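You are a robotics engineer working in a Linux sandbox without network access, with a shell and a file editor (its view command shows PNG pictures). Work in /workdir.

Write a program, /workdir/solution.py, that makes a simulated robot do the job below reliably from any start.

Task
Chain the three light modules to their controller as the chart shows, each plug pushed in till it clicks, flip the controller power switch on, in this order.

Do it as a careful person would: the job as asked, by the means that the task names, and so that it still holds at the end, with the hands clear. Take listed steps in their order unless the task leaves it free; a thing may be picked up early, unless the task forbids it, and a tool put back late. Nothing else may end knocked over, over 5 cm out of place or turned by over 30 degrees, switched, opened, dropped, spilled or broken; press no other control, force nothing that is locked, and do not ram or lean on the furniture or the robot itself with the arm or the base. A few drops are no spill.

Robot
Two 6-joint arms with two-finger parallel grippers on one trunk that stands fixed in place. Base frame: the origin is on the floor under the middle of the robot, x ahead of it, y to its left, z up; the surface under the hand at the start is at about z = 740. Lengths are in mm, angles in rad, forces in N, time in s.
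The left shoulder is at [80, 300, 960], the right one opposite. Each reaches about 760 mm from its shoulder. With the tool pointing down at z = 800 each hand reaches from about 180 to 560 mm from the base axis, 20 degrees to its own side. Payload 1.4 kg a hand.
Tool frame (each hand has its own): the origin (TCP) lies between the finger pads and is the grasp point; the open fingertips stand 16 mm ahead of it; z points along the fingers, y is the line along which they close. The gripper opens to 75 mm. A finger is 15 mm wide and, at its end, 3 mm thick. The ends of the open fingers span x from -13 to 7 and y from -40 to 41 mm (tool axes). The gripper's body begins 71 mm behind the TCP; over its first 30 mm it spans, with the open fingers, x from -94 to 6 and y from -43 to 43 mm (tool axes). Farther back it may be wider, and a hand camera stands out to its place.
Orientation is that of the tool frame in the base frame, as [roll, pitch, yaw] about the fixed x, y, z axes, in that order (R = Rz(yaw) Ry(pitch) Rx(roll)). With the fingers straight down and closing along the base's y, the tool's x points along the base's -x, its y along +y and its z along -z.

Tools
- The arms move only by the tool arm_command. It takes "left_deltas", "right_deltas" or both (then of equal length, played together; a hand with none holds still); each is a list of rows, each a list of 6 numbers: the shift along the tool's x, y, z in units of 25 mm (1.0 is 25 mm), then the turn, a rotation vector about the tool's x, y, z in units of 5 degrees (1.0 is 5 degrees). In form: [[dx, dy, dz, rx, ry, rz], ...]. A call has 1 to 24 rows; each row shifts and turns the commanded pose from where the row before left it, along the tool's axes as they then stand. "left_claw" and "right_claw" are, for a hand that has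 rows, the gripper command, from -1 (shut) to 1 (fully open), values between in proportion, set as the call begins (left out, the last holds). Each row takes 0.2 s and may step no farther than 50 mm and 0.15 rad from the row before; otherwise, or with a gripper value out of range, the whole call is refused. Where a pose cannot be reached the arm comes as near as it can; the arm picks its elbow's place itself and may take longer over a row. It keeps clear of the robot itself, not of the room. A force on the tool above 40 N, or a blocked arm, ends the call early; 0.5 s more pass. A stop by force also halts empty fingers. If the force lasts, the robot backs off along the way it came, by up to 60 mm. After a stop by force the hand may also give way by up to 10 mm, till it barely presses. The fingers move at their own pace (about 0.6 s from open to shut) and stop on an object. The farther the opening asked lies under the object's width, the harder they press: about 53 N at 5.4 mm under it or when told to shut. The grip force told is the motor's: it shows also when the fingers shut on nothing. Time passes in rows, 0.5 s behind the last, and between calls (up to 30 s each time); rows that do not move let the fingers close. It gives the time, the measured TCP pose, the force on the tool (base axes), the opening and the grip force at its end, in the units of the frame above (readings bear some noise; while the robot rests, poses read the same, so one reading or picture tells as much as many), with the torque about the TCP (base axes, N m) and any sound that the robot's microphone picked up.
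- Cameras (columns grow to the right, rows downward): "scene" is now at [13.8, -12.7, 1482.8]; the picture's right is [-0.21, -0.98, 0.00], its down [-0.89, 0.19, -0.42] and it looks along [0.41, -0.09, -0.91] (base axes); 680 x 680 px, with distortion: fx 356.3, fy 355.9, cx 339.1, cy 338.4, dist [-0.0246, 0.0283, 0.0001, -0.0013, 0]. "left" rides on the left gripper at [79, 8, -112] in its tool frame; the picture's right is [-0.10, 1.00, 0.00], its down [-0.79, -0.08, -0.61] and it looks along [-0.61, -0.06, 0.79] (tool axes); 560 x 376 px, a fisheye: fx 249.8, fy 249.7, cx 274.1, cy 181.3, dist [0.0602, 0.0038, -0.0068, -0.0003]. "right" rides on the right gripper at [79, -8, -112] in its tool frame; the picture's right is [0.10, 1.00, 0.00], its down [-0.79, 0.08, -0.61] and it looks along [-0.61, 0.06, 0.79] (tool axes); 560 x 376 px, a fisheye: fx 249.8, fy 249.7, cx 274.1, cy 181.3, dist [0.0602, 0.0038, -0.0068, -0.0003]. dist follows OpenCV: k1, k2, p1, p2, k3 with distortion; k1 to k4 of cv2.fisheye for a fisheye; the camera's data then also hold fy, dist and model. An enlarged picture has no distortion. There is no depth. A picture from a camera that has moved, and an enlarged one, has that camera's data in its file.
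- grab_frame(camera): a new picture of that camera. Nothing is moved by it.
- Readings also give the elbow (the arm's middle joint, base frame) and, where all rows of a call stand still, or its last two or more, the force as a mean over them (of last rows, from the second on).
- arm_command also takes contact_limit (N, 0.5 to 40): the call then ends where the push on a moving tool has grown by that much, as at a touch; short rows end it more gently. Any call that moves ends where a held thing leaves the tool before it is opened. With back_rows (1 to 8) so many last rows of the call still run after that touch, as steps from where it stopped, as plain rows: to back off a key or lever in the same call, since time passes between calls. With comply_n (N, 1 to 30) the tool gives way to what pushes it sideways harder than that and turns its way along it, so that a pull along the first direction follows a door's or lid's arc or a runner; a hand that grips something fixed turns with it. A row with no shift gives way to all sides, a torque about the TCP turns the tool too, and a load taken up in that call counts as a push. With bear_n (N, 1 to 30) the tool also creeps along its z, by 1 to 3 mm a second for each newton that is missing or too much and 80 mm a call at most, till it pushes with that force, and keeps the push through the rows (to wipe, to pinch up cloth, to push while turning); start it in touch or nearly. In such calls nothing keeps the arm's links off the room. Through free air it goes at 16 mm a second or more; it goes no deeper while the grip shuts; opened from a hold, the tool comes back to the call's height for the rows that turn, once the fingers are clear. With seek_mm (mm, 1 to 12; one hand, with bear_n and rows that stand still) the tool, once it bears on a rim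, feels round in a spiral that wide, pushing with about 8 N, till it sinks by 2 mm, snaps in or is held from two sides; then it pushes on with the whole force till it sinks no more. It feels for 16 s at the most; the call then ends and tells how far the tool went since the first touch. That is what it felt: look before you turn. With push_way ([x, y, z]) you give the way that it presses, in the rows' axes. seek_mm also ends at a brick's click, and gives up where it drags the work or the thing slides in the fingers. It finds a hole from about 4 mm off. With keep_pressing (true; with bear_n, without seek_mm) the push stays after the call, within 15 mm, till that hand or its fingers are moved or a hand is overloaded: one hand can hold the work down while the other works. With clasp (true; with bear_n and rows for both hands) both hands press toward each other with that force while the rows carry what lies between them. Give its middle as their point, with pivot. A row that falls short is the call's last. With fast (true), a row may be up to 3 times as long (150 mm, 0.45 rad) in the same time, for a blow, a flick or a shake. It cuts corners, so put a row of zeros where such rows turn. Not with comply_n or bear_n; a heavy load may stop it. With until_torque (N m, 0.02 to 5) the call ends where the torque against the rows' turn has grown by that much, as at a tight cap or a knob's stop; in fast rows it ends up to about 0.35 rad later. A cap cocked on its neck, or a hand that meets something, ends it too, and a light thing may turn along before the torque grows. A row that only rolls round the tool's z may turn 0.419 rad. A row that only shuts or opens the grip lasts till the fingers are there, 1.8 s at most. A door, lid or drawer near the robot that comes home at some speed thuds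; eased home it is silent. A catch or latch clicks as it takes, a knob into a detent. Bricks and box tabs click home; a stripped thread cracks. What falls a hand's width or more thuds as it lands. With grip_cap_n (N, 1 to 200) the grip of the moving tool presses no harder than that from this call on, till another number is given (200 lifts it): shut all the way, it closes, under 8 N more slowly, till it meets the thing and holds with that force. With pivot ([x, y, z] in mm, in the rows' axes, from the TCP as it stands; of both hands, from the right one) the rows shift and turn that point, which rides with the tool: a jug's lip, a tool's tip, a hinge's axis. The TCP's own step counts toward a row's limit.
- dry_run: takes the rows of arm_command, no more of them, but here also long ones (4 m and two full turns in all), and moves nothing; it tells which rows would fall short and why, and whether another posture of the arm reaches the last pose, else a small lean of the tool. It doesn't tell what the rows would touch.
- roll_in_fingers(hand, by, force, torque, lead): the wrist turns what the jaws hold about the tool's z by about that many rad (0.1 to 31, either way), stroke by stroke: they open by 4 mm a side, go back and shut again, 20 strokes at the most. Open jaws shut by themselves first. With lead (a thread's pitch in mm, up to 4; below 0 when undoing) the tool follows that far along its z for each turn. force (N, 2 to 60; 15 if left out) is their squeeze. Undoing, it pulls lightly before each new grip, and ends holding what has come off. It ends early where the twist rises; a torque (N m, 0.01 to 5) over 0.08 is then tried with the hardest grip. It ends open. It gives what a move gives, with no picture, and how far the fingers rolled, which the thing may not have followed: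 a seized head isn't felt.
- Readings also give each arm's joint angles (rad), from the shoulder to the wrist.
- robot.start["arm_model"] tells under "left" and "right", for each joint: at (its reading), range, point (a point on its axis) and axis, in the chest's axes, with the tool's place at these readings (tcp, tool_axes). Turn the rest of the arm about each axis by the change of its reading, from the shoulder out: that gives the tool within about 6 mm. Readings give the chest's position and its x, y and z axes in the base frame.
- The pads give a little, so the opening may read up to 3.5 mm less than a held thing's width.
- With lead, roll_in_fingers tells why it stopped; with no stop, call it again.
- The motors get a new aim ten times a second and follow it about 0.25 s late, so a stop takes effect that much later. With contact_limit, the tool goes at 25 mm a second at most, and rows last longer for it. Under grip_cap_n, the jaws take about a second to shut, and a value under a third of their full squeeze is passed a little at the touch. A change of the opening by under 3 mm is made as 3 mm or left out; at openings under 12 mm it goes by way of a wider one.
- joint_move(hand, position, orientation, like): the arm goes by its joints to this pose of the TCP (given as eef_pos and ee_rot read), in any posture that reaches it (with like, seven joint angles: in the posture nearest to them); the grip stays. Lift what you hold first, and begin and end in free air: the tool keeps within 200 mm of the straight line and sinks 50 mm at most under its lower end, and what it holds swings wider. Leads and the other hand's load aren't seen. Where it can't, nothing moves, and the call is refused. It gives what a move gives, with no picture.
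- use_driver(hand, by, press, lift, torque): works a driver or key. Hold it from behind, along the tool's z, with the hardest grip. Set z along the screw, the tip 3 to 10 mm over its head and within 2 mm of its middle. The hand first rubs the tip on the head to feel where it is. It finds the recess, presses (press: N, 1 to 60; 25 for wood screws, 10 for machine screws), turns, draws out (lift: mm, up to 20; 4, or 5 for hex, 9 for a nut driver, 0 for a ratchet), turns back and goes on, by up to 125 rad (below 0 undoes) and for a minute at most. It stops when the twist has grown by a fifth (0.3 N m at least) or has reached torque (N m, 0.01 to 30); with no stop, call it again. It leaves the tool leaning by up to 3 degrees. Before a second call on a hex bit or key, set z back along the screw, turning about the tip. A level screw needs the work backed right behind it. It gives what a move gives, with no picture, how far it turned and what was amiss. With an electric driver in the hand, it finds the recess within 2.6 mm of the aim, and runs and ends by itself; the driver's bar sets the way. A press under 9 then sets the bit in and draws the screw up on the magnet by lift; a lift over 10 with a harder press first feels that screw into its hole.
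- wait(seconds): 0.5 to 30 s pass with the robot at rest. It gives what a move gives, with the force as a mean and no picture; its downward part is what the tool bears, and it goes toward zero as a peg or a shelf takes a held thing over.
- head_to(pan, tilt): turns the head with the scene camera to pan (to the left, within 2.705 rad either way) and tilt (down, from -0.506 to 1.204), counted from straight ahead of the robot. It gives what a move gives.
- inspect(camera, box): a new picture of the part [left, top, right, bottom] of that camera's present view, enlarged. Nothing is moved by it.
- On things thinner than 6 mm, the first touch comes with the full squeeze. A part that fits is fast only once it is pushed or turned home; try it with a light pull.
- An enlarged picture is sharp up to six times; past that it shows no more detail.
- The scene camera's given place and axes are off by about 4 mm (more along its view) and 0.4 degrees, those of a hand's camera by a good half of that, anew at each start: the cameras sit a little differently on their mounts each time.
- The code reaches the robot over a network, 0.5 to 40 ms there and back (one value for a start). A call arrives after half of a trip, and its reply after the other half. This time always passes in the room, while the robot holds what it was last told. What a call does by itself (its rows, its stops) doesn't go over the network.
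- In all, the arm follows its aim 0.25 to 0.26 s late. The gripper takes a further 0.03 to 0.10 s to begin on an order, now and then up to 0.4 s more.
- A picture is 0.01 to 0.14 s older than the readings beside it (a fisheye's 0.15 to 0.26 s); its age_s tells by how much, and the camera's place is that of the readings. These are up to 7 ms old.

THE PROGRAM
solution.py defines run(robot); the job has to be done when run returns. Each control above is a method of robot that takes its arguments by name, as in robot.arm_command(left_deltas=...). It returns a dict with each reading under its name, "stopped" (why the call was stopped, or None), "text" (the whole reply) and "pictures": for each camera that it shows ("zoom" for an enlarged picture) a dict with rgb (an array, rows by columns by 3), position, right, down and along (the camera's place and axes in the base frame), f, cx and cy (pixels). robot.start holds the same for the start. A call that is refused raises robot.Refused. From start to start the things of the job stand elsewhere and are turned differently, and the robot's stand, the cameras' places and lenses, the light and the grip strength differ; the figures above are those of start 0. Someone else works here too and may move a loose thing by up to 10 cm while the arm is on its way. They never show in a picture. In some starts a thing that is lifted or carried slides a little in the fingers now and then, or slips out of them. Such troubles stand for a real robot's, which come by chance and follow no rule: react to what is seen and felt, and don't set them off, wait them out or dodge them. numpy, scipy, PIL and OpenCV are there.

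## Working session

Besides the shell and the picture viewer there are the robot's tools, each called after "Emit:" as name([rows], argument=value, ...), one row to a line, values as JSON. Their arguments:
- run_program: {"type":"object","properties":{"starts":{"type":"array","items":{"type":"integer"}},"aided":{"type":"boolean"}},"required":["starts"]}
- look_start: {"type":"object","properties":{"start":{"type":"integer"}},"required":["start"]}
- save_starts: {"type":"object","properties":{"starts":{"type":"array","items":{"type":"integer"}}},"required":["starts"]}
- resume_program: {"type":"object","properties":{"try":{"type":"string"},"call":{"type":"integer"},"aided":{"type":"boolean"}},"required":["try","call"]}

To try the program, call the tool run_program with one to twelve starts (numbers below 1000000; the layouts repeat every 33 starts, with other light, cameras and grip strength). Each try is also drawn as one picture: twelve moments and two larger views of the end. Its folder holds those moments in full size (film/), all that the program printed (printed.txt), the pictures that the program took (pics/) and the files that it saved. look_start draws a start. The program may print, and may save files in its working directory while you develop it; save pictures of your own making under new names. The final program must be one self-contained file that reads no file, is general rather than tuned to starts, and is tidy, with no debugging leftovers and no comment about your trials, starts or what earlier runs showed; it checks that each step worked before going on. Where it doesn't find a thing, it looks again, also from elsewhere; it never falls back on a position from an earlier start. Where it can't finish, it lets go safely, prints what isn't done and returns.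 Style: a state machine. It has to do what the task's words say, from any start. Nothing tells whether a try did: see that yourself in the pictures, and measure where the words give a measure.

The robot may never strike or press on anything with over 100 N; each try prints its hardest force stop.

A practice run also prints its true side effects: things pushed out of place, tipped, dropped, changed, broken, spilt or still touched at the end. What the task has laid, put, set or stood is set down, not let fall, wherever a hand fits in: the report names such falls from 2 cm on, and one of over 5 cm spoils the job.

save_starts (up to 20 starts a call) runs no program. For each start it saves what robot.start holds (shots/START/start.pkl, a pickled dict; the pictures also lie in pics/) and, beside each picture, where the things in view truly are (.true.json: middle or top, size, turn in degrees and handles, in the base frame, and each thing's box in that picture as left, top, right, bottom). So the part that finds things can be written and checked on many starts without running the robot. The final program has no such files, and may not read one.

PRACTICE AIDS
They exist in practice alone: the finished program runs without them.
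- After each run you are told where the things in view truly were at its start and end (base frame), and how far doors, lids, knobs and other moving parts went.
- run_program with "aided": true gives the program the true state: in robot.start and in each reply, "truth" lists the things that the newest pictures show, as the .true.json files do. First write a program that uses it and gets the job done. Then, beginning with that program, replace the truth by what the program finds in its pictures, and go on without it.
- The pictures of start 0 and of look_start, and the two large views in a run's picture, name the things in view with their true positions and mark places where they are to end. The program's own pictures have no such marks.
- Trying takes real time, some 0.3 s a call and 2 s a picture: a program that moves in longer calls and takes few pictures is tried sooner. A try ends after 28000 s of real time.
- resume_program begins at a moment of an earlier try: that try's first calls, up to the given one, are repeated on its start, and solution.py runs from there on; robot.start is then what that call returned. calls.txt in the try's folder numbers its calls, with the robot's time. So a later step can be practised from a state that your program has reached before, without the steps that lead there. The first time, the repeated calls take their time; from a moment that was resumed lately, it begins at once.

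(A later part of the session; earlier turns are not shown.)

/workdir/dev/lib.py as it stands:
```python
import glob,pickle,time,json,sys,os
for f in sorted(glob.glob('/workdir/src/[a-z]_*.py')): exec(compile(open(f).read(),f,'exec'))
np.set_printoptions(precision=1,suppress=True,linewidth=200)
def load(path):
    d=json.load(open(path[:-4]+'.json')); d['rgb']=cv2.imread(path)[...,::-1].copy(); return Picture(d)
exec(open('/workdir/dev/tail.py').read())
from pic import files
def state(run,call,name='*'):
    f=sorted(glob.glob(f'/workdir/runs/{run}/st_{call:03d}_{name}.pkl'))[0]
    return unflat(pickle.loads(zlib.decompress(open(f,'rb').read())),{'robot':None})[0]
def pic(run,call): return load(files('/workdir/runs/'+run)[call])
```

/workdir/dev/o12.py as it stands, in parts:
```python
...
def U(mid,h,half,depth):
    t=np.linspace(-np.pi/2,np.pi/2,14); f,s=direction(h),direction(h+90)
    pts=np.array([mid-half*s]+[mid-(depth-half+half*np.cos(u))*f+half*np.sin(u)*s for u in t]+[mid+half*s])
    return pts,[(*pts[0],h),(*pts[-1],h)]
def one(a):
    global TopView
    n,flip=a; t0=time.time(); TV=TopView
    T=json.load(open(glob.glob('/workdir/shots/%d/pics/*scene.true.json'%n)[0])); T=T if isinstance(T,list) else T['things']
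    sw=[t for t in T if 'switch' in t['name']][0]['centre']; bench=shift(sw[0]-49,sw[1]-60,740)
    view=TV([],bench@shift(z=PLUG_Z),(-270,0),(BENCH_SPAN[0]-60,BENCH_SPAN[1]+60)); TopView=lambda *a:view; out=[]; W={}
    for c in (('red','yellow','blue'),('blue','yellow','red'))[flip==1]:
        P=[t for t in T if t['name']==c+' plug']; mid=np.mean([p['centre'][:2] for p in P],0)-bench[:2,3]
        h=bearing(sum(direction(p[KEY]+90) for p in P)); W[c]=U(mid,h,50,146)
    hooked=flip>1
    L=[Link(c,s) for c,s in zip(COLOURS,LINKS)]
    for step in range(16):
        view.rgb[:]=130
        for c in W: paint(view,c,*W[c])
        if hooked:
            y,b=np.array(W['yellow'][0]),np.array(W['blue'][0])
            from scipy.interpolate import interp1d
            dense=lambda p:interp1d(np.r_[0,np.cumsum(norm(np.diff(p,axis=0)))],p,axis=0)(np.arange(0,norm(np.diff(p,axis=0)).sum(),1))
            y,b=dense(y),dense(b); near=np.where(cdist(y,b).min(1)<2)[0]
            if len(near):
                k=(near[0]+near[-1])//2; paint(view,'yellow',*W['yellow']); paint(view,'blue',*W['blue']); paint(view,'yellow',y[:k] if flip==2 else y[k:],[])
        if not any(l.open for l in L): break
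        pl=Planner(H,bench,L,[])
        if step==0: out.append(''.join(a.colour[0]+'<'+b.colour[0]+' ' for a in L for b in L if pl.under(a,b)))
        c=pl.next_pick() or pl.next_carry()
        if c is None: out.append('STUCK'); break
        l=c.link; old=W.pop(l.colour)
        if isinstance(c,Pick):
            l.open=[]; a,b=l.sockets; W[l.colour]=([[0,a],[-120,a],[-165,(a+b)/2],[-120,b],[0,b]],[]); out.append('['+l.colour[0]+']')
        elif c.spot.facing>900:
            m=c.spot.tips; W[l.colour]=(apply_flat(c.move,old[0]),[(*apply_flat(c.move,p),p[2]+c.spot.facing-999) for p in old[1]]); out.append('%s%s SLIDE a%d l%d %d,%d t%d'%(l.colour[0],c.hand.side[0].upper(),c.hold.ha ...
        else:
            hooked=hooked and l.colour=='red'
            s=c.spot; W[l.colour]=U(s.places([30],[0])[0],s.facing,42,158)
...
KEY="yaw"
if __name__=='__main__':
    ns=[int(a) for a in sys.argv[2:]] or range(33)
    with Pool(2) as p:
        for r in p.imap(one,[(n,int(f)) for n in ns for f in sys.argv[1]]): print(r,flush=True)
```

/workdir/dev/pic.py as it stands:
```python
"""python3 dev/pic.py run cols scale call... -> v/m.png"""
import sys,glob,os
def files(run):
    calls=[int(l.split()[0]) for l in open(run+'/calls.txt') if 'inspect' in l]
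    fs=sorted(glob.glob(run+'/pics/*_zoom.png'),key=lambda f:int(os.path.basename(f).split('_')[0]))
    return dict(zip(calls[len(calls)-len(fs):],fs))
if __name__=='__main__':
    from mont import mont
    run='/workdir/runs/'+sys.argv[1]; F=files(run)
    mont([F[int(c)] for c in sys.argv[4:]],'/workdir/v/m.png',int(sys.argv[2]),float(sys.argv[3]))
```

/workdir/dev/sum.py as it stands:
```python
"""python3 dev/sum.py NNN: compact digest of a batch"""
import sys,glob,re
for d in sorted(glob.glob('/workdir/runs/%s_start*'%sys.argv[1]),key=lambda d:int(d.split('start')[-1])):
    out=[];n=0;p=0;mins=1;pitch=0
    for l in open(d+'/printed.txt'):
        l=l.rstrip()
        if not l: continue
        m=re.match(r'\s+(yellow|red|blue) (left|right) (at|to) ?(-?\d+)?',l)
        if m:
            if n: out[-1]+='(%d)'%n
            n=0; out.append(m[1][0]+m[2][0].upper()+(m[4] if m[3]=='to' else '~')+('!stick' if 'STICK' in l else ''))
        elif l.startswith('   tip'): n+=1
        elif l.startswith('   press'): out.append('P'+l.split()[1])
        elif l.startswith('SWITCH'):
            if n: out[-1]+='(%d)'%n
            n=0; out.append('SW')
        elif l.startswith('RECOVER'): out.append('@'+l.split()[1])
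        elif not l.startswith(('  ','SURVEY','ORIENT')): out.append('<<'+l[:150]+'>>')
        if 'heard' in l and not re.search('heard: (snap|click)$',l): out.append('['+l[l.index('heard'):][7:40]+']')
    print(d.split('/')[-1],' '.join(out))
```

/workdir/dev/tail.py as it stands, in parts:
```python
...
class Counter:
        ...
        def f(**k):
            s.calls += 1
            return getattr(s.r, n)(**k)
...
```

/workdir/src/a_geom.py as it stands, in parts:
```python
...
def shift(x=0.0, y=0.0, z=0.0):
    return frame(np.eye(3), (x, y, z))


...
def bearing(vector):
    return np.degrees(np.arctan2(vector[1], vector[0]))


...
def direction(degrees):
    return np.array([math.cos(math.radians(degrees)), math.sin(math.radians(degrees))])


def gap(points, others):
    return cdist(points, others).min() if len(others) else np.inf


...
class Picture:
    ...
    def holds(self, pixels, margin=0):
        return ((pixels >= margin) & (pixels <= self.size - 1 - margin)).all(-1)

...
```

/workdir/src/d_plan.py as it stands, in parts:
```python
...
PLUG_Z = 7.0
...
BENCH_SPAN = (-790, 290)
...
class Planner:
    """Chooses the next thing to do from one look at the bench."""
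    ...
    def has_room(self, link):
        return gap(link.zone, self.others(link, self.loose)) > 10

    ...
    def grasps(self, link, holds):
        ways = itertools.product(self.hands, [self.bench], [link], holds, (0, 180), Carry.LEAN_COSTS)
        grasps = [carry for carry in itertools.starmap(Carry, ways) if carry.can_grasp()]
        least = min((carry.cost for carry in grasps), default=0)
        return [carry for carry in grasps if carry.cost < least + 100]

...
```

Emit:
run_program(starts=[231,232,234,237,239,240], aided=true)

```text
start 231: the program ran to its end; ended at 670 s after 495 calls; force stops 0; side effects: none; picture: runs/041_start231/film.png
truly, at the start (base frame, mm): yellow patch lead middle [371.0, -136.0, 743.0]; yellow plug middle [326.0, -40.0, 747.0], turned -3.0 degrees; yellow plug middle [426.0, -45.0, 747.0], turned -3.0 degrees; blue patch lead middle [409.0, -346.0, 743.0]; blue plug middle [426.0, -451.0, 747.0], turned 161.0 degrees; blue plug middle [331.0, -418.0, 747.0], turned 161.0 degrees; red patch lead middle [336.0, 43.0, 743.0]; red plug middle [335.0, 149.0, 747.0], turned -27.0 degrees; red plug middle [423.0, 103.0, 747.0], turned -27.0 degrees; controller power switch middle [555.0, 220.0, 819.0], turned to -7.0 degrees (shut -7.0, open 7.0); wiring chart middle [758.0, -177.0, 873.0], turned -87.0 degrees
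truly, at the end (base frame, mm): yellow patch lead middle [400.0, 103.0, 762.0]; yellow plug middle [492.0, 160.0, 776.0], turned -90.0 degrees; yellow plug middle [492.0, 45.0, 776.0], turned -91.0 degrees; blue patch lead middle [401.0, -101.0, 760.0]; blue plug middle [492.0, -45.0, 775.0], turned -90.0 degrees; blue plug middle [492.0, -155.0, 776.0], turned -90.0 degrees; red patch lead middle [400.0, -301.0, 765.0]; red plug middle [492.0, -245.0, 775.0], turned -90.0 degrees; red plug middle [492.0, -355.0, 776.0], turned -89.0 degrees; controller power switch middle [555.0, 220.0, 819.0], turned to 7.0 degrees (shut -7.0, open 7.0)
truly, parts that move: controller power switch turns from -7 (shut) to 7 (open) degrees: -7 at the start, -7 to 7 on the way, 7 at the end

start 232: the program ran to its end; ended at 521 s after 392 calls; force stops 0; side effects: none; picture: runs/041_start232/film.png
truly, at the start (base frame, mm): yellow patch lead middle [432.0, 27.0, 743.0]; yellow plug middle [371.0, 114.0, 747.0], turned 7.0 degrees; yellow plug middle [470.0, 126.0, 747.0], turned 7.0 degrees; blue patch lead middle [350.0, -194.0, 743.0]; blue plug middle [439.0, -253.0, 747.0], turned -152.0 degrees; blue plug middle [351.0, -300.0, 747.0], turned -152.0 degrees; red patch lead middle [340.0, 209.0, 743.0]; red plug middle [327.0, 314.0, 747.0], turned -21.0 degrees; red plug middle [421.0, 278.0, 747.0], turned -21.0 degrees; controller power switch middle [555.0, 320.0, 819.0], turned to -7.0 degrees (shut -7.0, open 7.0); wiring chart middle [782.0, -86.0, 873.0], turned -83.0 degrees
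truly, at the end (base frame, mm): yellow patch lead middle [401.0, 203.0, 760.0]; yellow plug middle [492.0, 260.0, 776.0], turned -90.0 degrees; yellow plug middle [492.0, 145.0, 776.0], turned -90.0 degrees; blue patch lead middle [401.0, 1.0, 760.0]; blue plug middle [492.0, 55.0, 776.0], turned -90.0 degrees; blue plug middle [492.0, -55.0, 776.0], turned -90.0 degrees; red patch lead middle [400.0, -200.0, 760.0]; red plug middle [492.0, -145.0, 776.0], turned -90.0 degrees; red plug middle [492.0, -255.0, 776.0], turned -90.0 degrees; controller power switch middle [555.0, 320.0, 819.0], turned to 7.0 degrees (shut -7.0, open 7.0)
truly, parts that move: controller power switch turns from -7 (shut) to 7 (open) degrees: -7 at the start, -7 to 7 on the way, 7 at the end

start 234: the program ran to its end; ended at 502 s after 392 calls; force stops 0; side effects: none; picture: runs/041_start234/film.png
truly, at the start (base frame, mm): yellow patch lead middle [453.0, -75.0, 743.0]; yellow plug middle [368.0, -12.0, 747.0], turned 25.0 degrees; yellow plug middle [459.0, 31.0, 747.0], turned 25.0 degrees; blue patch lead middle [390.0, -267.0, 743.0]; blue plug middle [469.0, -338.0, 747.0], turned -160.0 degrees; blue plug middle [375.0, -372.0, 747.0], turned -160.0 degrees; red patch lead middle [413.0, 97.0, 743.0]; red plug middle [344.0, 177.0, 747.0], turned 13.0 degrees; red plug middle [441.0, 199.0, 747.0], turned 13.0 degrees; controller power switch middle [555.0, 220.0, 819.0], turned to -7.0 degrees (shut -7.0, open 7.0)
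truly, at the end (base frame, mm): yellow patch lead middle [401.0, 102.0, 760.0]; yellow plug middle [492.0, 160.0, 775.0], turned -90.0 degrees; yellow plug middle [492.0, 45.0, 776.0], turned -90.0 degrees; blue patch lead middle [400.0, -101.0, 760.0]; blue plug middle [491.0, -45.0, 776.0], turned -89.0 degrees; blue plug middle [491.0, -155.0, 776.0], turned -89.0 degrees; red patch lead middle [401.0, -300.0, 760.0]; red plug middle [492.0, -245.0, 776.0], turned -90.0 degrees; red plug middle [492.0, -355.0, 776.0], turned -90.0 degrees; controller power switch middle [555.0, 220.0, 819.0], turned to 7.0 degrees (shut -7.0, open 7.0)
truly, parts that move: controller power switch turns from -7 (shut) to 7 (open) degrees: -7 at the start, -7 to 7 on the way, 7 at the end

start 237: the program ran to its end; ended at 751 s after 525 calls; force stops 0; side effects: none; picture: runs/041_start237/film.png
truly, at the start (base frame, mm): yellow patch lead middle [397.0, -29.0, 745.0]; yellow plug middle [361.0, 70.0, 747.0], turned -10.0 degrees; yellow plug middle [461.0, 57.0, 747.0], turned -9.0 degrees; blue patch lead middle [401.0, -131.0, 743.0]; blue plug middle [432.0, -231.0, 747.0], turned 169.0 degrees; blue plug middle [333.0, -215.0, 747.0], turned 167.0 degrees; red patch lead middle [423.0, 189.0, 743.0]; red plug middle [330.0, 240.0, 747.0], turned 33.0 degrees; red plug middle [413.0, 295.0, 747.0], turned 33.0 degrees; controller power switch middle [555.0, 270.0, 819.0], turned to -7.0 degrees (shut -7.0, open 7.0)
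truly, at the end (base frame, mm): yellow patch lead middle [401.0, 152.0, 761.0]; yellow plug middle [492.0, 210.0, 775.0], turned -90.0 degrees; yellow plug middle [492.0, 95.0, 776.0], turned -90.0 degrees; blue patch lead middle [401.0, -51.0, 761.0]; blue plug middle [492.0, 5.0, 776.0], turned -90.0 degrees; blue plug middle [492.0, -105.0, 776.0], turned -90.0 degrees; red patch lead middle [401.0, -252.0, 759.0]; red plug middle [492.0, -195.0, 775.0], turned -90.0 degrees; red plug middle [492.0, -305.0, 776.0], turned -90.0 degrees; controller power switch middle [555.0, 270.0, 819.0], turned to 7.0 degrees (shut -7.0, open 7.0)
truly, parts that move: controller power switch turns from -7 (shut) to 7 (open) degrees: -7 at the start, -7 to 7 on the way, 7 at the end

start 239: the program ran to its end; ended at 646 s after 471 calls; force stops 0; side effects: none; picture: runs/041_start239/film.png
truly, at the start (base frame, mm): yellow patch lead middle [447.0, -150.0, 743.0]; yellow plug middle [382.0, -66.0, 747.0], turned 10.0 degrees; yellow plug middle [480.0, -49.0, 747.0], turned 10.0 degrees; blue patch lead middle [413.0, -362.0, 743.0]; blue plug middle [484.0, -441.0, 747.0], turned -166.0 degrees; blue plug middle [387.0, -465.0, 747.0], turned -166.0 degrees; red patch lead middle [492.0, 109.0, 743.0]; red plug middle [420.0, 186.0, 747.0], turned 15.0 degrees; red plug middle [516.0, 213.0, 747.0], turned 15.0 degrees; controller power switch middle [605.0, 170.0, 819.0], turned to -7.0 degrees (shut -7.0, open 7.0)
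truly, at the end (base frame, mm): yellow patch lead middle [451.0, 52.0, 760.0]; yellow plug middle [542.0, 110.0, 776.0], turned -90.0 degrees; yellow plug middle [542.0, -5.0, 776.0], turned -90.0 degrees; blue patch lead middle [451.0, -151.0, 760.0]; blue plug middle [542.0, -95.0, 776.0], turned -90.0 degrees; blue plug middle [542.0, -205.0, 775.0], turned -90.0 degrees; red patch lead middle [451.0, -350.0, 760.0]; red plug middle [542.0, -295.0, 775.0], turned -90.0 degrees; red plug middle [542.0, -405.0, 776.0], turned -90.0 degrees; controller power switch middle [605.0, 170.0, 819.0], turned to 7.0 degrees (shut -7.0, open 7.0)
truly, parts that move: controller power switch turns from -7 (shut) to 7 (open) degrees: -7 at the start, -7 to 7 on the way, 7 at the end

start 240: the program ran to its end; ended at 298 s after 270 calls; force stops 0; side effects: none; picture: runs/041_start240/film.png
truly, at the start (base frame, mm): yellow patch lead middle [380.0, -85.0, 743.0]; yellow plug middle [318.0, 2.0, 747.0], turned 8.0 degrees; yellow plug middle [417.0, 15.0, 747.0], turned 8.0 degrees; blue patch lead middle [458.0, -218.0, 743.0]; blue plug middle [464.0, -327.0, 747.0], turned 152.0 degrees; blue plug middle [376.0, -280.0, 747.0], turned 152.0 degrees; red patch lead middle [419.0, 76.0, 743.0]; red plug middle [376.0, 155.0, 747.0], turned 8.0 degrees; red plug middle [475.0, 170.0, 747.0], turned 8.0 degrees; controller power switch middle [555.0, 220.0, 819.0], turned to -7.0 degrees (shut -7.0, open 7.0)
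truly, at the end (base frame, mm): yellow patch lead middle [483.0, -407.0, 801.0]; yellow plug middle [394.0, -370.0, 751.0], turned -84.0 degrees; yellow plug middle [415.0, -457.0, 753.0], turned -94.0 degrees; blue patch lead middle [400.0, -105.0, 761.0]; blue plug middle [492.0, -45.0, 776.0], turned -91.0 degrees; blue plug middle [492.0, -155.0, 776.0], turned -90.0 degrees; red patch lead middle [349.0, -588.0, 743.0]; red plug middle [437.0, -554.0, 747.0], turned -83.0 degrees; red plug middle [432.0, -623.0, 747.0], turned -65.0 degrees; controller power switch middle [555.0, 220.0, 819.0], turned to -7.0 degrees (shut -7.0, open 7.0)
truly, parts that move: controller power switch turns from -7 (shut) to 7 (open) degrees: -7 at the start, -7 to -7 on the way, -7 at the end
```

```bash
cd /workdir && python3 dev/sum.py 041 | sed 's/<<survey: no lead can be taken as they lie>> @[0-9]*/X/g' | cut -c1-420; cd dev; python3 - <<'E'
import cv2,numpy as np,re
rows=[]
for s in (231,232,234,237,239,240):
    r='/workdir/runs/041_start%d'%s; t=open(r+'/printed.txt').read(); n=t[:t.index('DROP cord')].count('SURVEY')
    rows.append(cv2.imread(r+'/top.png')[270*n:270*n+270])
cv2.imwrite('/workdir/v/m.png',cv2.resize(np.vstack([np.hstack(rows[i:i+2]) for i in (0,2,4)]),None,fx=.65,fy=.65,interpolation=cv2.INTER_AREA))
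E
```

```text
041_start231 rR~ yR~ yL-115(7) yL0(7) bR~ <<DROP cord 4>> <<carry: the cord slipped out of the fingers>> @153 rR~ rR-515(6) rR-405 <<DROP plug>> <<align: the plug slipped out of the fingers>> @243(1) rR-405(8) bL~ bL~ bR~ bR-315 <<pick: the plug does not lie latch up>> @369 bR~ bR-315(7) bR-205(6) SW P10
041_start232 bL~ rL~ <<DROP cord 4>> <<carry: the cord slipped out of the fingers>> @52 rR-515(6) rR-405(6) yL~ yL-115(6) yL0 <<DROP plug>> <<align: the plug slipped out of the fingers>> @224(1) yL0(6) bL~ bL-205(6) bR-315(6) SW P10
041_start234 rR~ yR~ yR~ yL-115(6) yL0(6) bR~ <<DROP cord 4>> <<carry: the cord slipped out of the fingers>> @170 bR-205(5) bR-315 <<DROP plug>> <<align: the plug slipped out of the fingers>> @237(1) bR-315(6) rR~ rR-515(7) rR-405(6) SW P10
041_start237 yL~ yR~ bR~ bL-205(6) bR-315(6) yR~ <<DROP cord 0>> <<carry: the cord slipped out of the fingers>> @173 rL~ rR~ rR~ rR-515(6) rR-405 <<DROP plug>> <<align: the plug slipped out of the fingers>> @312(1) rR-405(6) yR~ yR~ yL-115 <<pick: the plug does not lie latch up>> @407 yL~ yL-115(6) yL0(6) SW P10
041_start239 yR~ bR~ bR-205(6) bR-315(6) rR~ <<DROP cord 0>> <<carry: the cord slipped out of the fingers>> @149 rL~ rR~ rR-515 <<pick: the plug does not lie latch up>> @213 rR~ rR-515(6) rR-405 <<DROP plug>> <<align: the plug slipped out of the fingers>> @304(1) rR-405(8) yR~ yR-115(6) yL0(6) SW P10
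041_start240 yR~ <<DROP cord 4>> <<carry: the cord slipped out of the fingers>> @28 rR~ bR~ bR~ bR-205(6) bR-315 X X X X X X X X X X X <<Not done: 2 of the yellow lead's plugs.>> <<Not done: 2 of the red lead's plugs.>> <<Not done: the controller is not switched on.>>
```

View /workdir/v/m.png

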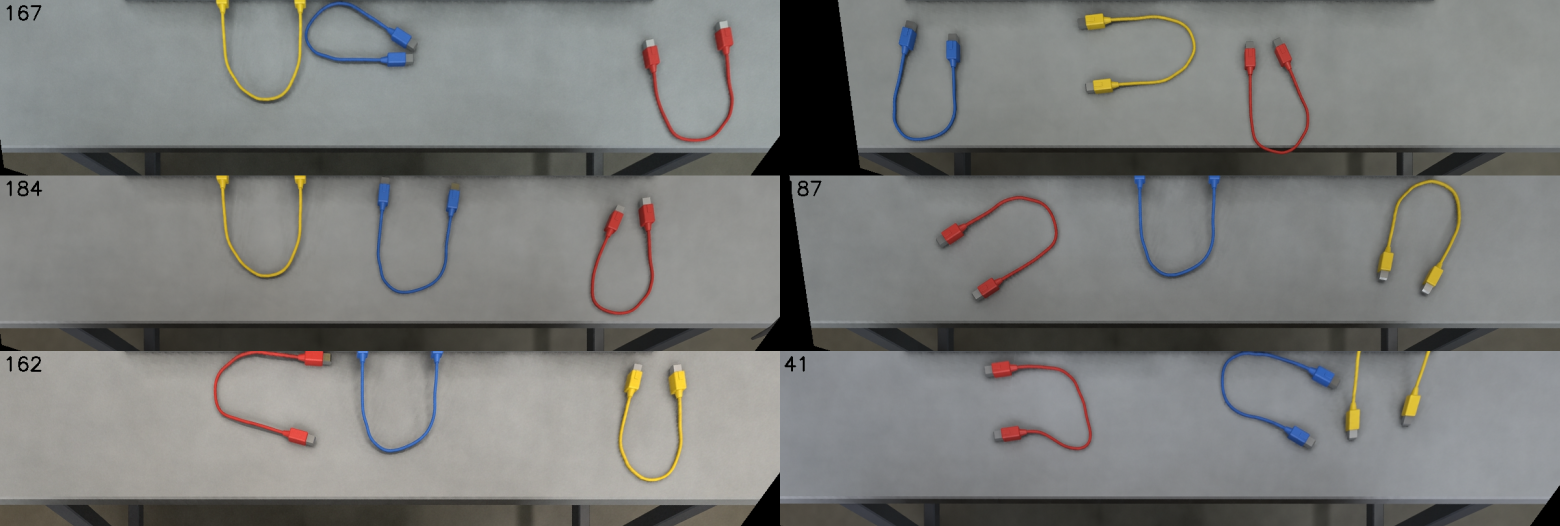

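```bash
cd /workdir/dev && tail -22 ../runs/041_start240/printed.txt | head -8 | cut -c1-200; python3 - <<'E'
exec(open('lib.py').read())
run='041_start240'
c=sorted(int(f.split('_')[-2]) for f in glob.glob(f'/workdir/runs/{run}/st_*_SURVEY.pkl'))[-1]
j=state(run,c,'SURVEY'); P=[pic(run,c+i) for i in (1,2,3)]
pl=Planner(j.hands,j.bench,j.links,P); l=j.links[0]
print(pl.leads[l].plugs,len(pl.lines[l]),pl.lines[l][::20].T)
H=pl.holds(l,120); print([(h.point,h.hang) for h in H]); print(len(pl.grasps(l,H)))
r=j.links[2]; print(pl.has_room(r), pl.leads[r].plugs)
cv2.imwrite('/workdir/v/m.png',P[2].rgb[100:450,:,::-1])
E
```

```text
   [('y', [[-105, -532, 176], [-83, -622, 162]]), ('r', [[-70, -714, 4], [-77, -785, 24]])] [-205, -315]
survey: no lead can be taken as they lie
RECOVER 246
ORIENT 246
SURVEY 251
   [('y', [[-105, -532, 178], [-83, -622, 164]]), ('r', [[-70, -714, 4], [-77, -785, 24]])] [-205, -315]
survey: no lead can be taken as they lie
RECOVER 254
[array([-105.2, -532.1,  176. ]), array([ -82.9, -622.3,  162. ])] 287 [[-103.8  -83.9  -64.   -44.2  -24.3   -4.7  -17.2  -36.8  -56.6  -76.5  -94.2  -97.   -97.   -97.   -88.1]
 [-532.  -532.8 -535.1 -537.9 -540.4 -543.6 -538.1 -538.9 -536.2 -534.  -540.6 -560.  -580.  -600.  -616.9]]
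[(array([ -51.1, -537. ]), 280.0), (array([ -36.3, -538.9]), 265.0), (array([ -21.4, -540.8]), 250.0), (array([  -6.5, -542.9]), 235.0), (array([ -39.8, -538.5]), 190.0), (array([ -54.7, -536.5]), 205.0)]
0
False [array([ -70.3, -714.2,    4. ]), array([ -76.9, -784.9,   24. ])]
```

View /workdir/v/m.png

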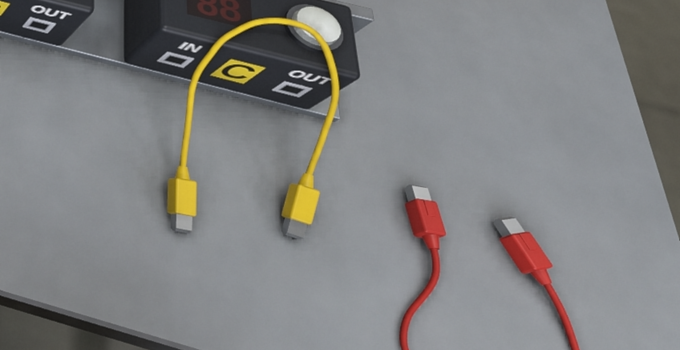

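```bash
cd /workdir && ./mk
```

```text
1538 solution.py
```

Emit:
run_program(starts=[266,268,269,273,275,277,279,281,285,295])

```text
start 266: the program ran to its end; ended at 519 s after 388 calls; force stops 3, the hardest at 40 N; side effects: none; picture: runs/042_start266/film.png
truly, at the start (base frame, mm): yellow patch lead middle [373.0, -218.0, 743.0]; yellow plug middle [346.0, -113.0, 747.0], turned -13.0 degrees; yellow plug middle [445.0, -140.0, 747.0], turned -14.0 degrees; blue patch lead middle [404.0, -253.0, 746.0]; blue plug middle [454.0, -352.0, 747.0], turned 179.0 degrees; blue plug middle [336.0, -339.0, 747.0], turned 170.0 degrees; red patch lead middle [394.0, 57.0, 743.0]; red plug middle [339.0, 148.0, 747.0], turned 3.0 degrees; red plug middle [439.0, 153.0, 747.0], turned 3.0 degrees; controller power switch middle [555.0, 170.0, 819.0], turned to -7.0 degrees (shut -7.0, open 7.0); wiring chart middle [788.0, -101.0, 873.0], turned -95.0 degrees
truly, at the end (base frame, mm): yellow patch lead middle [401.0, 52.0, 761.0]; yellow plug middle [492.0, 110.0, 776.0], turned -90.0 degrees; yellow plug middle [492.0, -5.0, 776.0], turned -90.0 degrees; blue patch lead middle [401.0, -150.0, 760.0]; blue plug middle [492.0, -95.0, 776.0], turned -90.0 degrees; blue plug middle [492.0, -205.0, 775.0], turned -90.0 degrees; red patch lead middle [401.0, -352.0, 758.0]; red plug middle [492.0, -295.0, 776.0], turned -90.0 degrees; red plug middle [492.0, -405.0, 776.0], turned -90.0 degrees; controller power switch middle [555.0, 170.0, 819.0], turned to 7.0 degrees (shut -7.0, open 7.0)
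truly, parts that move: controller power switch turns from -7 (shut) to 7 (open) degrees: -7 at the start, -7 to 7 on the way, 7 at the end

start 268: the program ran to its end; ended at 552 s after 414 calls; force stops 1, the hardest at 40 N; side effects: none; picture: runs/042_start268/film.png
truly, at the start (base frame, mm): yellow patch lead middle [413.0, -222.0, 743.0]; yellow plug middle [340.0, -145.0, 747.0], turned 14.0 degrees; yellow plug middle [437.0, -119.0, 747.0], turned 16.0 degrees; blue patch lead middle [450.0, -324.0, 743.0]; blue plug middle [468.0, -428.0, 747.0], turned 162.0 degrees; blue plug middle [373.0, -398.0, 747.0], turned 162.0 degrees; red patch lead middle [430.0, 52.0, 743.0]; red plug middle [333.0, 96.0, 747.0], turned 37.0 degrees; red plug middle [413.0, 157.0, 747.0], turned 37.0 degrees; controller power switch middle [555.0, 120.0, 819.0], turned to -7.0 degrees (shut -7.0, open 7.0); wiring chart middle [818.0, -250.0, 873.0], turned -77.0 degrees
truly, at the end (base frame, mm): yellow patch lead middle [401.0, 3.0, 758.0]; yellow plug middle [492.0, 60.0, 775.0], turned -90.0 degrees; yellow plug middle [492.0, -55.0, 776.0], turned -90.0 degrees; blue patch lead middle [401.0, -200.0, 760.0]; blue plug middle [492.0, -145.0, 776.0], turned -90.0 degrees; blue plug middle [492.0, -255.0, 775.0], turned -90.0 degrees; red patch lead middle [402.0, -400.0, 758.0]; red plug middle [492.0, -345.0, 776.0], turned -90.0 degrees; red plug middle [492.0, -455.0, 776.0], turned -90.0 degrees; controller power switch middle [555.0, 120.0, 819.0], turned to 7.0 degrees (shut -7.0, open 7.0)
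truly, parts that move: controller power switch turns from -7 (shut) to 7 (open) degrees: -7 at the start, -7 to 7 on the way, 7 at the end

start 269: the program ran to its end; ended at 493 s after 368 calls; force stops 0; side effects: none; picture: runs/042_start269/film.png
truly, at the start (base frame, mm): yellow patch lead middle [447.0, -164.0, 743.0]; yellow plug middle [358.0, -106.0, 747.0], turned 29.0 degrees; yellow plug middle [446.0, -57.0, 747.0], turned 29.0 degrees; blue patch lead middle [367.0, -391.0, 743.0]; blue plug middle [441.0, -467.0, 747.0], turned -164.0 degrees; blue plug middle [344.0, -494.0, 747.0], turned -164.0 degrees; red patch lead middle [373.0, 160.0, 743.0]; red plug middle [313.0, 247.0, 747.0], turned 6.0 degrees; red plug middle [413.0, 258.0, 747.0], turned 6.0 degrees; controller power switch middle [555.0, 170.0, 819.0], turned to -7.0 degrees (shut -7.0, open 7.0); wiring chart middle [776.0, -155.0, 873.0], turned -82.0 degrees
truly, at the end (base frame, mm): yellow patch lead middle [401.0, 53.0, 760.0]; yellow plug middle [492.0, 110.0, 776.0], turned -90.0 degrees; yellow plug middle [492.0, -5.0, 776.0], turned -90.0 degrees; blue patch lead middle [401.0, -150.0, 760.0]; blue plug middle [492.0, -95.0, 776.0], turned -90.0 degrees; blue plug middle [492.0, -205.0, 775.0], turned -90.0 degrees; red patch lead middle [400.0, -350.0, 761.0]; red plug middle [492.0, -295.0, 776.0], turned -90.0 degrees; red plug middle [492.0, -405.0, 776.0], turned -90.0 degrees; controller power switch middle [555.0, 170.0, 819.0], turned to 7.0 degrees (shut -7.0, open 7.0)
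truly, parts that move: controller power switch turns from -7 (shut) to 7 (open) degrees: -7 at the start, -7 to 7 on the way, 7 at the end

start 273: the program ran to its end; ended at 474 s after 364 calls; force stops 0; side effects: none; picture: runs/042_start273/film.png
truly, at the start (base frame, mm): yellow patch lead middle [380.0, -85.0, 743.0]; yellow plug middle [318.0, 2.0, 747.0], turned 8.0 degrees; yellow plug middle [417.0, 15.0, 747.0], turned 8.0 degrees; blue patch lead middle [458.0, -218.0, 743.0]; blue plug middle [464.0, -327.0, 747.0], turned 152.0 degrees; blue plug middle [376.0, -280.0, 747.0], turned 152.0 degrees; red patch lead middle [419.0, 76.0, 743.0]; red plug middle [376.0, 155.0, 747.0], turned 8.0 degrees; red plug middle [475.0, 170.0, 747.0], turned 8.0 degrees; controller power switch middle [555.0, 220.0, 819.0], turned to -7.0 degrees (shut -7.0, open 7.0)
truly, at the end (base frame, mm): yellow patch lead middle [401.0, 102.0, 761.0]; yellow plug middle [492.0, 160.0, 776.0], turned -90.0 degrees; yellow plug middle [492.0, 45.0, 776.0], turned -90.0 degrees; blue patch lead middle [401.0, -106.0, 761.0]; blue plug middle [492.0, -45.0, 776.0], turned -90.0 degrees; blue plug middle [492.0, -155.0, 775.0], turned -90.0 degrees; red patch lead middle [408.0, -282.0, 762.0]; red plug middle [492.0, -245.0, 776.0], turned -90.0 degrees; red plug middle [492.0, -355.0, 775.0], turned -90.0 degrees; controller power switch middle [555.0, 220.0, 819.0], turned to 7.0 degrees (shut -7.0, open 7.0)
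truly, parts that move: controller power switch turns from -7 (shut) to 7 (open) degrees: -7 at the start, -7 to 7 on the way, 7 at the end

start 275: the program ran to its end; ended at 449 s after 347 calls; force stops 1, the hardest at 40 N; side effects: none; picture: runs/042_start275/film.png
truly, at the start (base frame, mm): yellow patch lead middle [370.0, -114.0, 743.0]; yellow plug middle [333.0, -15.0, 747.0], turned -7.0 degrees; yellow plug middle [432.0, -27.0, 747.0], turned -7.0 degrees; blue patch lead middle [437.0, -258.0, 743.0]; blue plug middle [448.0, -364.0, 747.0], turned 158.0 degrees; blue plug middle [355.0, -325.0, 747.0], turned 158.0 degrees; red patch lead middle [381.0, 39.0, 743.0]; red plug middle [323.0, 132.0, 747.0], turned -1.0 degrees; red plug middle [423.0, 131.0, 747.0], turned -1.0 degrees; controller power switch middle [555.0, 170.0, 819.0], turned to -7.0 degrees (shut -7.0, open 7.0)
truly, at the end (base frame, mm): yellow patch lead middle [401.0, 52.0, 760.0]; yellow plug middle [492.0, 110.0, 776.0], turned -90.0 degrees; yellow plug middle [492.0, -5.0, 776.0], turned -90.0 degrees; blue patch lead middle [401.0, -151.0, 760.0]; blue plug middle [492.0, -95.0, 776.0], turned -90.0 degrees; blue plug middle [492.0, -205.0, 776.0], turned -90.0 degrees; red patch lead middle [401.0, -358.0, 760.0]; red plug middle [492.0, -295.0, 776.0], turned -90.0 degrees; red plug middle [492.0, -405.0, 775.0], turned -90.0 degrees; controller power switch middle [555.0, 170.0, 819.0], turned to 7.0 degrees (shut -7.0, open 7.0)
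truly, parts that move: controller power switch turns from -7 (shut) to 7 (open) degrees: -7 at the start, -7 to 7 on the way, 7 at the end

start 277: the program ran to its end; ended at 499 s after 385 calls; force stops 0; side effects: none; picture: runs/042_start277/film.png
truly, at the start (base frame, mm): yellow patch lead middle [329.0, -143.0, 744.0]; yellow plug middle [353.0, -39.0, 747.0], turned -36.0 degrees; yellow plug middle [403.0, -87.0, 747.0], turned -21.0 degrees; blue patch lead middle [358.0, -229.0, 744.0]; blue plug middle [417.0, -321.0, 747.0], turned -175.0 degrees; blue plug middle [315.0, -322.0, 747.0], turned -173.0 degrees; red patch lead middle [413.0, 2.0, 749.0]; red plug middle [364.0, 47.0, 747.0], turned 16.0 degrees; red plug middle [460.0, 74.0, 747.0], turned 16.0 degrees; controller power switch middle [555.0, 170.0, 819.0], turned to -7.0 degrees (shut -7.0, open 7.0)
truly, at the end (base frame, mm): yellow patch lead middle [401.0, 51.0, 760.0]; yellow plug middle [492.0, 110.0, 776.0], turned -90.0 degrees; yellow plug middle [492.0, -5.0, 776.0], turned -90.0 degrees; blue patch lead middle [400.0, -151.0, 762.0]; blue plug middle [492.0, -95.0, 776.0], turned -90.0 degrees; blue plug middle [492.0, -205.0, 776.0], turned -90.0 degrees; red patch lead middle [437.0, -332.0, 774.0]; red plug middle [492.0, -295.0, 775.0], turned -90.0 degrees; red plug middle [492.0, -405.0, 776.0], turned -90.0 degrees; controller power switch middle [555.0, 170.0, 819.0], turned to 7.0 degrees (shut -7.0, open 7.0)
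truly, parts that move: controller power switch turns from -7 (shut) to 7 (open) degrees: -7 at the start, -7 to 7 on the way, 7 at the end

start 279: the program ran to its end; ended at 463 s after 360 calls; force stops 0; side effects: none; picture: runs/042_start279/film.png
truly, at the start (base frame, mm): yellow patch lead middle [369.0, -181.0, 744.0]; yellow plug middle [337.0, -80.0, 747.0], turned -10.0 degrees; yellow plug middle [436.0, -98.0, 747.0], turned -11.0 degrees; blue patch lead middle [392.0, -266.0, 744.0]; blue plug middle [427.0, -366.0, 747.0], turned 172.0 degrees; blue plug middle [328.0, -352.0, 747.0], turned 171.0 degrees; red patch lead middle [441.0, 15.0, 743.0]; red plug middle [379.0, 101.0, 747.0], turned 8.0 degrees; red plug middle [478.0, 115.0, 747.0], turned 8.0 degrees; controller power switch middle [555.0, 170.0, 819.0], turned to -7.0 degrees (shut -7.0, open 7.0); wiring chart middle [811.0, -122.0, 873.0], turned -88.0 degrees
truly, at the end (base frame, mm): yellow patch lead middle [401.0, 53.0, 760.0]; yellow plug middle [492.0, 110.0, 776.0], turned -89.0 degrees; yellow plug middle [492.0, -5.0, 776.0], turned -90.0 degrees; blue patch lead middle [401.0, -150.0, 761.0]; blue plug middle [492.0, -95.0, 776.0], turned -90.0 degrees; blue plug middle [492.0, -205.0, 776.0], turned -90.0 degrees; red patch lead middle [400.0, -350.0, 761.0]; red plug middle [492.0, -295.0, 776.0], turned -90.0 degrees; red plug middle [492.0, -405.0, 776.0], turned -90.0 degrees; controller power switch middle [555.0, 170.0, 819.0], turned to 7.0 degrees (shut -7.0, open 7.0)
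truly, parts that move: controller power switch turns from -7 (shut) to 7 (open) degrees: -7 at the start, -7 to 7 on the way, 7 at the end

start 281: the program ran to its end; ended at 494 s after 369 calls; force stops 0; side effects: none; picture: runs/042_start281/film.png
truly, at the start (base frame, mm): yellow patch lead middle [396.0, -158.0, 745.0]; yellow plug middle [356.0, -61.0, 747.0], turned -8.0 degrees; yellow plug middle [458.0, -69.0, 747.0], turned -6.0 degrees; blue patch lead middle [383.0, -196.0, 745.0]; blue plug middle [454.0, -273.0, 747.0], turned -164.0 degrees; blue plug middle [369.0, -298.0, 747.0], turned -159.0 degrees; red patch lead middle [367.0, 29.0, 743.0]; red plug middle [324.0, 126.0, 747.0], turned -5.0 degrees; red plug middle [424.0, 118.0, 747.0], turned -5.0 degrees; controller power switch middle [555.0, 220.0, 819.0], turned to -7.0 degrees (shut -7.0, open 7.0); wiring chart middle [817.0, -146.0, 873.0], turned -92.0 degrees
truly, at the end (base frame, mm): yellow patch lead middle [401.0, 103.0, 760.0]; yellow plug middle [492.0, 160.0, 776.0], turned -90.0 degrees; yellow plug middle [492.0, 45.0, 776.0], turned -90.0 degrees; blue patch lead middle [402.0, -102.0, 758.0]; blue plug middle [492.0, -45.0, 776.0], turned -90.0 degrees; blue plug middle [492.0, -155.0, 776.0], turned -90.0 degrees; red patch lead middle [401.0, -298.0, 759.0]; red plug middle [492.0, -245.0, 776.0], turned -90.0 degrees; red plug middle [492.0, -355.0, 776.0], turned -90.0 degrees; controller power switch middle [555.0, 220.0, 819.0], turned to 7.0 degrees (shut -7.0, open 7.0)
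truly, parts that move: controller power switch turns from -7 (shut) to 7 (open) degrees: -7 at the start, -7 to 7 on the way, 7 at the end

start 285: the program ran to its end; ended at 578 s after 422 calls; force stops 0; side effects: none; picture: runs/042_start285/film.png
truly, at the start (base frame, mm): yellow patch lead middle [476.0, -207.0, 745.0]; yellow plug middle [447.0, -114.0, 748.0], turned -14.0 degrees; yellow plug middle [527.0, -114.0, 747.0], turned -2.0 degrees; blue patch lead middle [392.0, -251.0, 744.0]; blue plug middle [445.0, -328.0, 748.0], turned -180.0 degrees; blue plug middle [379.0, -355.0, 747.0], turned -158.0 degrees; red patch lead middle [445.0, 0.0, 743.0]; red plug middle [417.0, 103.0, 747.0], turned -13.0 degrees; red plug middle [515.0, 80.0, 747.0], turned -13.0 degrees; controller power switch middle [605.0, 170.0, 819.0], turned to -7.0 degrees (shut -7.0, open 7.0)
truly, at the end (base frame, mm): yellow patch lead middle [451.0, 51.0, 758.0]; yellow plug middle [542.0, 110.0, 775.0], turned -90.0 degrees; yellow plug middle [542.0, -5.0, 776.0], turned -89.0 degrees; blue patch lead middle [451.0, -150.0, 758.0]; blue plug middle [542.0, -95.0, 776.0], turned -90.0 degrees; blue plug middle [542.0, -205.0, 776.0], turned -90.0 degrees; red patch lead middle [451.0, -350.0, 761.0]; red plug middle [542.0, -295.0, 776.0], turned -90.0 degrees; red plug middle [542.0, -405.0, 776.0], turned -90.0 degrees; controller power switch middle [605.0, 170.0, 819.0], turned to 7.0 degrees (shut -7.0, open 7.0)
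truly, parts that move: controller power switch turns from -7 (shut) to 7 (open) degrees: -7 at the start, -7 to 7 on the way, 7 at the end

start 295: the program ran to its end; ended at 530 s after 391 calls; force stops 0; side effects: none; picture: runs/042_start295/film.png
truly, at the start (base frame, mm): yellow patch lead middle [446.0, -207.0, 744.0]; yellow plug middle [379.0, -125.0, 748.0], turned 11.0 degrees; yellow plug middle [478.0, -105.0, 747.0], turned 10.0 degrees; blue patch lead middle [426.0, -216.0, 744.0]; blue plug middle [482.0, -307.0, 748.0], turned -176.0 degrees; blue plug middle [382.0, -312.0, 747.0], turned -176.0 degrees; red patch lead middle [463.0, 145.0, 743.0]; red plug middle [421.0, 243.0, 747.0], turned -5.0 degrees; red plug middle [521.0, 234.0, 747.0], turned -5.0 degrees; controller power switch middle [605.0, 170.0, 819.0], turned to -7.0 degrees (shut -7.0, open 7.0)
truly, at the end (base frame, mm): yellow patch lead middle [451.0, 52.0, 761.0]; yellow plug middle [542.0, 110.0, 776.0], turned -90.0 degrees; yellow plug middle [542.0, -5.0, 776.0], turned -90.0 degrees; blue patch lead middle [450.0, -152.0, 763.0]; blue plug middle [542.0, -95.0, 776.0], turned -89.0 degrees; blue plug middle [542.0, -205.0, 776.0], turned -89.0 degrees; red patch lead middle [450.0, -351.0, 761.0]; red plug middle [542.0, -295.0, 776.0], turned -90.0 degrees; red plug middle [542.0, -405.0, 776.0], turned -89.0 degrees; controller power switch middle [605.0, 170.0, 819.0], turned to 7.0 degrees (shut -7.0, open 7.0)
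truly, parts that move: controller power switch turns from -7 (shut) to 7 (open) degrees: -7 at the start, -7 to 7 on the way, 7 at the end
```

```bash
cd /workdir; python3 dev/sum.py 042; grep -H "force on the tool" runs/042_start*/printed.txt | cut -c1-200; grep -h "tilt" runs/04[02]_start*/printed.txt | grep -o "tilt.*" | awk '{print $2}' | sort | uniq -c
```

```text
042_start266 rR~ bR~ yR~ yR-115(8) yL0(7) bR~ bR-205(6) bR-315(6) rR~ rR-515(6) rR-405(8) SW P10 P18
042_start268 yR~ yR~ bR~ bR~ bR-205(6) bR-315(6) rL~ rR~ rR-405(6) rR-515(6) yR~ yR-115(6) yL0(6) SW P10 P18
042_start269 rR~ yR~ yR~ yR-115(6) yL0(6) bR~ bR-205(6) bR-315(6) rR~ rR-515(7) rR-405(7) SW P10
042_start273 yR~ bR~ bR~ bR-205(7) bR-315(6) rR~ rR-405(7) rR-515(6) yR~ yL-115(6) yL0(6) SW P10
042_start275 rR~ yR~ yR-115(6) yL0(6) bR~ bR~ bR-205(6) bR-315(6) rR-405(6) rR-515(6) SW P10 P18
042_start277 rR~ yR~ yR-115(9) yL0(7) bR~ bR-205(8) bR-315(7) rR~ rR-515(6) rR-405(8) SW P10 P18
042_start279 rR~ yR~ yR~ yL-115(6) yL0(6) bR~ bR-205(6) bR-315(6) rR~ rR-515(7) rR-405(7) SW P10
042_start281 rR~ bR~ yR~ yL-115(6) yL0(6) bR~ bR-205(6) bR-315(6) rR~ rR-405(7) rR-515(9) SW P10
042_start285 rR~ bR~ yL~ yL0 <<pick: the plug does not lie latch up>> @84 bR~ bR-205(7) bR-315(6) rR~ rR-515(6) rR-405(7) yL~ yR-115(5) yL0(6) SW P10 P18
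042_start295 rR~ bR~ yR~ yR-115(6) yL0(6) bR~ bR-205(7) bR-315(7) rR~ rR-405(8) rR-515(8) SW P10
runs/042_start266/printed.txt:   tip [13.9 -0.1 -0.2 -0.5 -0.4 -0. ] 0.99 0.93 H [-9.8  0.7  9.3  0.1 -0.4] | #158 op15.2 stopped in row 8 (left hand): the force on the tool pas heard: snap
runs/042_start266/printed.txt:   tip [13.2 -0.   0.   0.5 -0.6  0.6] 0.99 0.86 H [-9.2  0.5 11.7  0.3 -0.3] | #225 op15.2 stopped in row 8 (right hand): the force on the tool pa heard: snap
runs/042_start266/printed.txt:   tip [13.3 -0.1  0.1  0.1 -0.9 -0. ] 0.99 0.82 H [-9.5  0.3 11.4  0.1 -0.3] | #362 op15.2 stopped in row 9 (right hand): the force on the tool pa heard: snap
runs/042_start268/printed.txt:   tip [13.1  0.5  0.2  0.1 -1.4 -0.2] 0.99 0.85 H [-9.2 -0.6  9.  -0.  -0.3] | #162 op15.0 stopped in row 9 (right hand): the force on the tool pa heard: snap
runs/042_start275/printed.txt:   tip [13.1 -0.1  0.1  0.4 -0.9 -0.1] 0.99 0.86 H [-11.3  -1.5  10.4   0.1   2. ] | #283 op14.9 stopped in row 9 (right hand): the force on the tool pa heard: snap
      2 -0.10
     93 0.00
      6 0.08
```

```bash
cd /workdir/dev && python3 - <<'E'
s=open('o12.py').read()
a=s.index("    T=json.load"); b=s.index("    hooked=flip>1")
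s=s[:a]+'''    rnd=np.random.default_rng(n)
    def layout(k):
        T=json.load(open(glob.glob('/workdir/shots/%d/pics/*scene.true.json'%k)[0])); T=T if isinstance(T,list) else T['things']
        sw=[t for t in T if 'switch' in t['name']][0]['centre']; return T,shift(sw[0]-49,sw[1]-60,740)
    bench=layout(rnd.integers(33))[1]
    view=TV([],bench@shift(z=PLUG_Z),(-270,0),(BENCH_SPAN[0]-60,BENCH_SPAN[1]+60)); TopView=lambda *a:view; out=['rail %d %d'%tuple(bench[:2,3])]; W={}
    for c in (('red','yellow','blue'),('blue','yellow','red'))[flip==1]:
        while True:
            T,b=layout(rnd.integers(33))
            P=[t for t in T if t['name']==c+' plug']; mid=np.mean([p['centre'][:2] for p in P],0)-b[:2,3]+rnd.uniform(-1,1,2)*(10,20)
            h=bearing(sum(direction(p[KEY]+90) for p in P))+rnd.uniform(-6,6); u=U(mid,h,50,146); pp=np.array(u[1])[:,:2]
            dense=lambda p:np.vstack([np.linspace(x,y,12) for x,y in zip(p,p[1:])])
            if u[0][:,0].min()>-222 and u[0][:,0].max()<-15 and pp[:,0].min()>-205 and pp[:,0].max()<-25 and all(gap(pp,dense(w[0]))>25 and gap(np.array(w[1])[:,:2],dense(u[0]))>25 for w in W.values()): break
        W[c]=u
'''+s[b:]
s=s.replace("""    ns=[int(a) for a in sys.argv[2:]] or range(33)""","""    ns=range(int(sys.argv[1]),int(sys.argv[2])) if len(sys.argv)==3 and '-' not in sys.argv[1] else [int(a) for a in sys.argv[2:]]""")
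s=s.replace("[(n,int(f)) for n in ns for f in sys.argv[1]]","[(n,n%4) for n in ns]")
s=s.replace("        if c is None: out.append('STUCK'); break","        if c is None: out.append('STUCK'); cv2.imwrite('/workdir/v/stuck%d.png'%n,view.rgb[::-1,::-1,::-1]); break")
open('o17.py','w').write(s)
E
timeout 570 python3 o17.py 0 180 > /tmp/o17.txt 2>&1; wc -l /tmp/o17.txt; grep -E "STUCK|LOOP|Error" /tmp/o17.txt | cut -c1-260; awk -F';' '{print NF-5}' /tmp/o17.txt | sort -n | uniq -c | tr '\n' ';'
```

```text
180 /tmp/o17.txt
     12 3;    107 4;     54 5;      6 6;      1 7;
```

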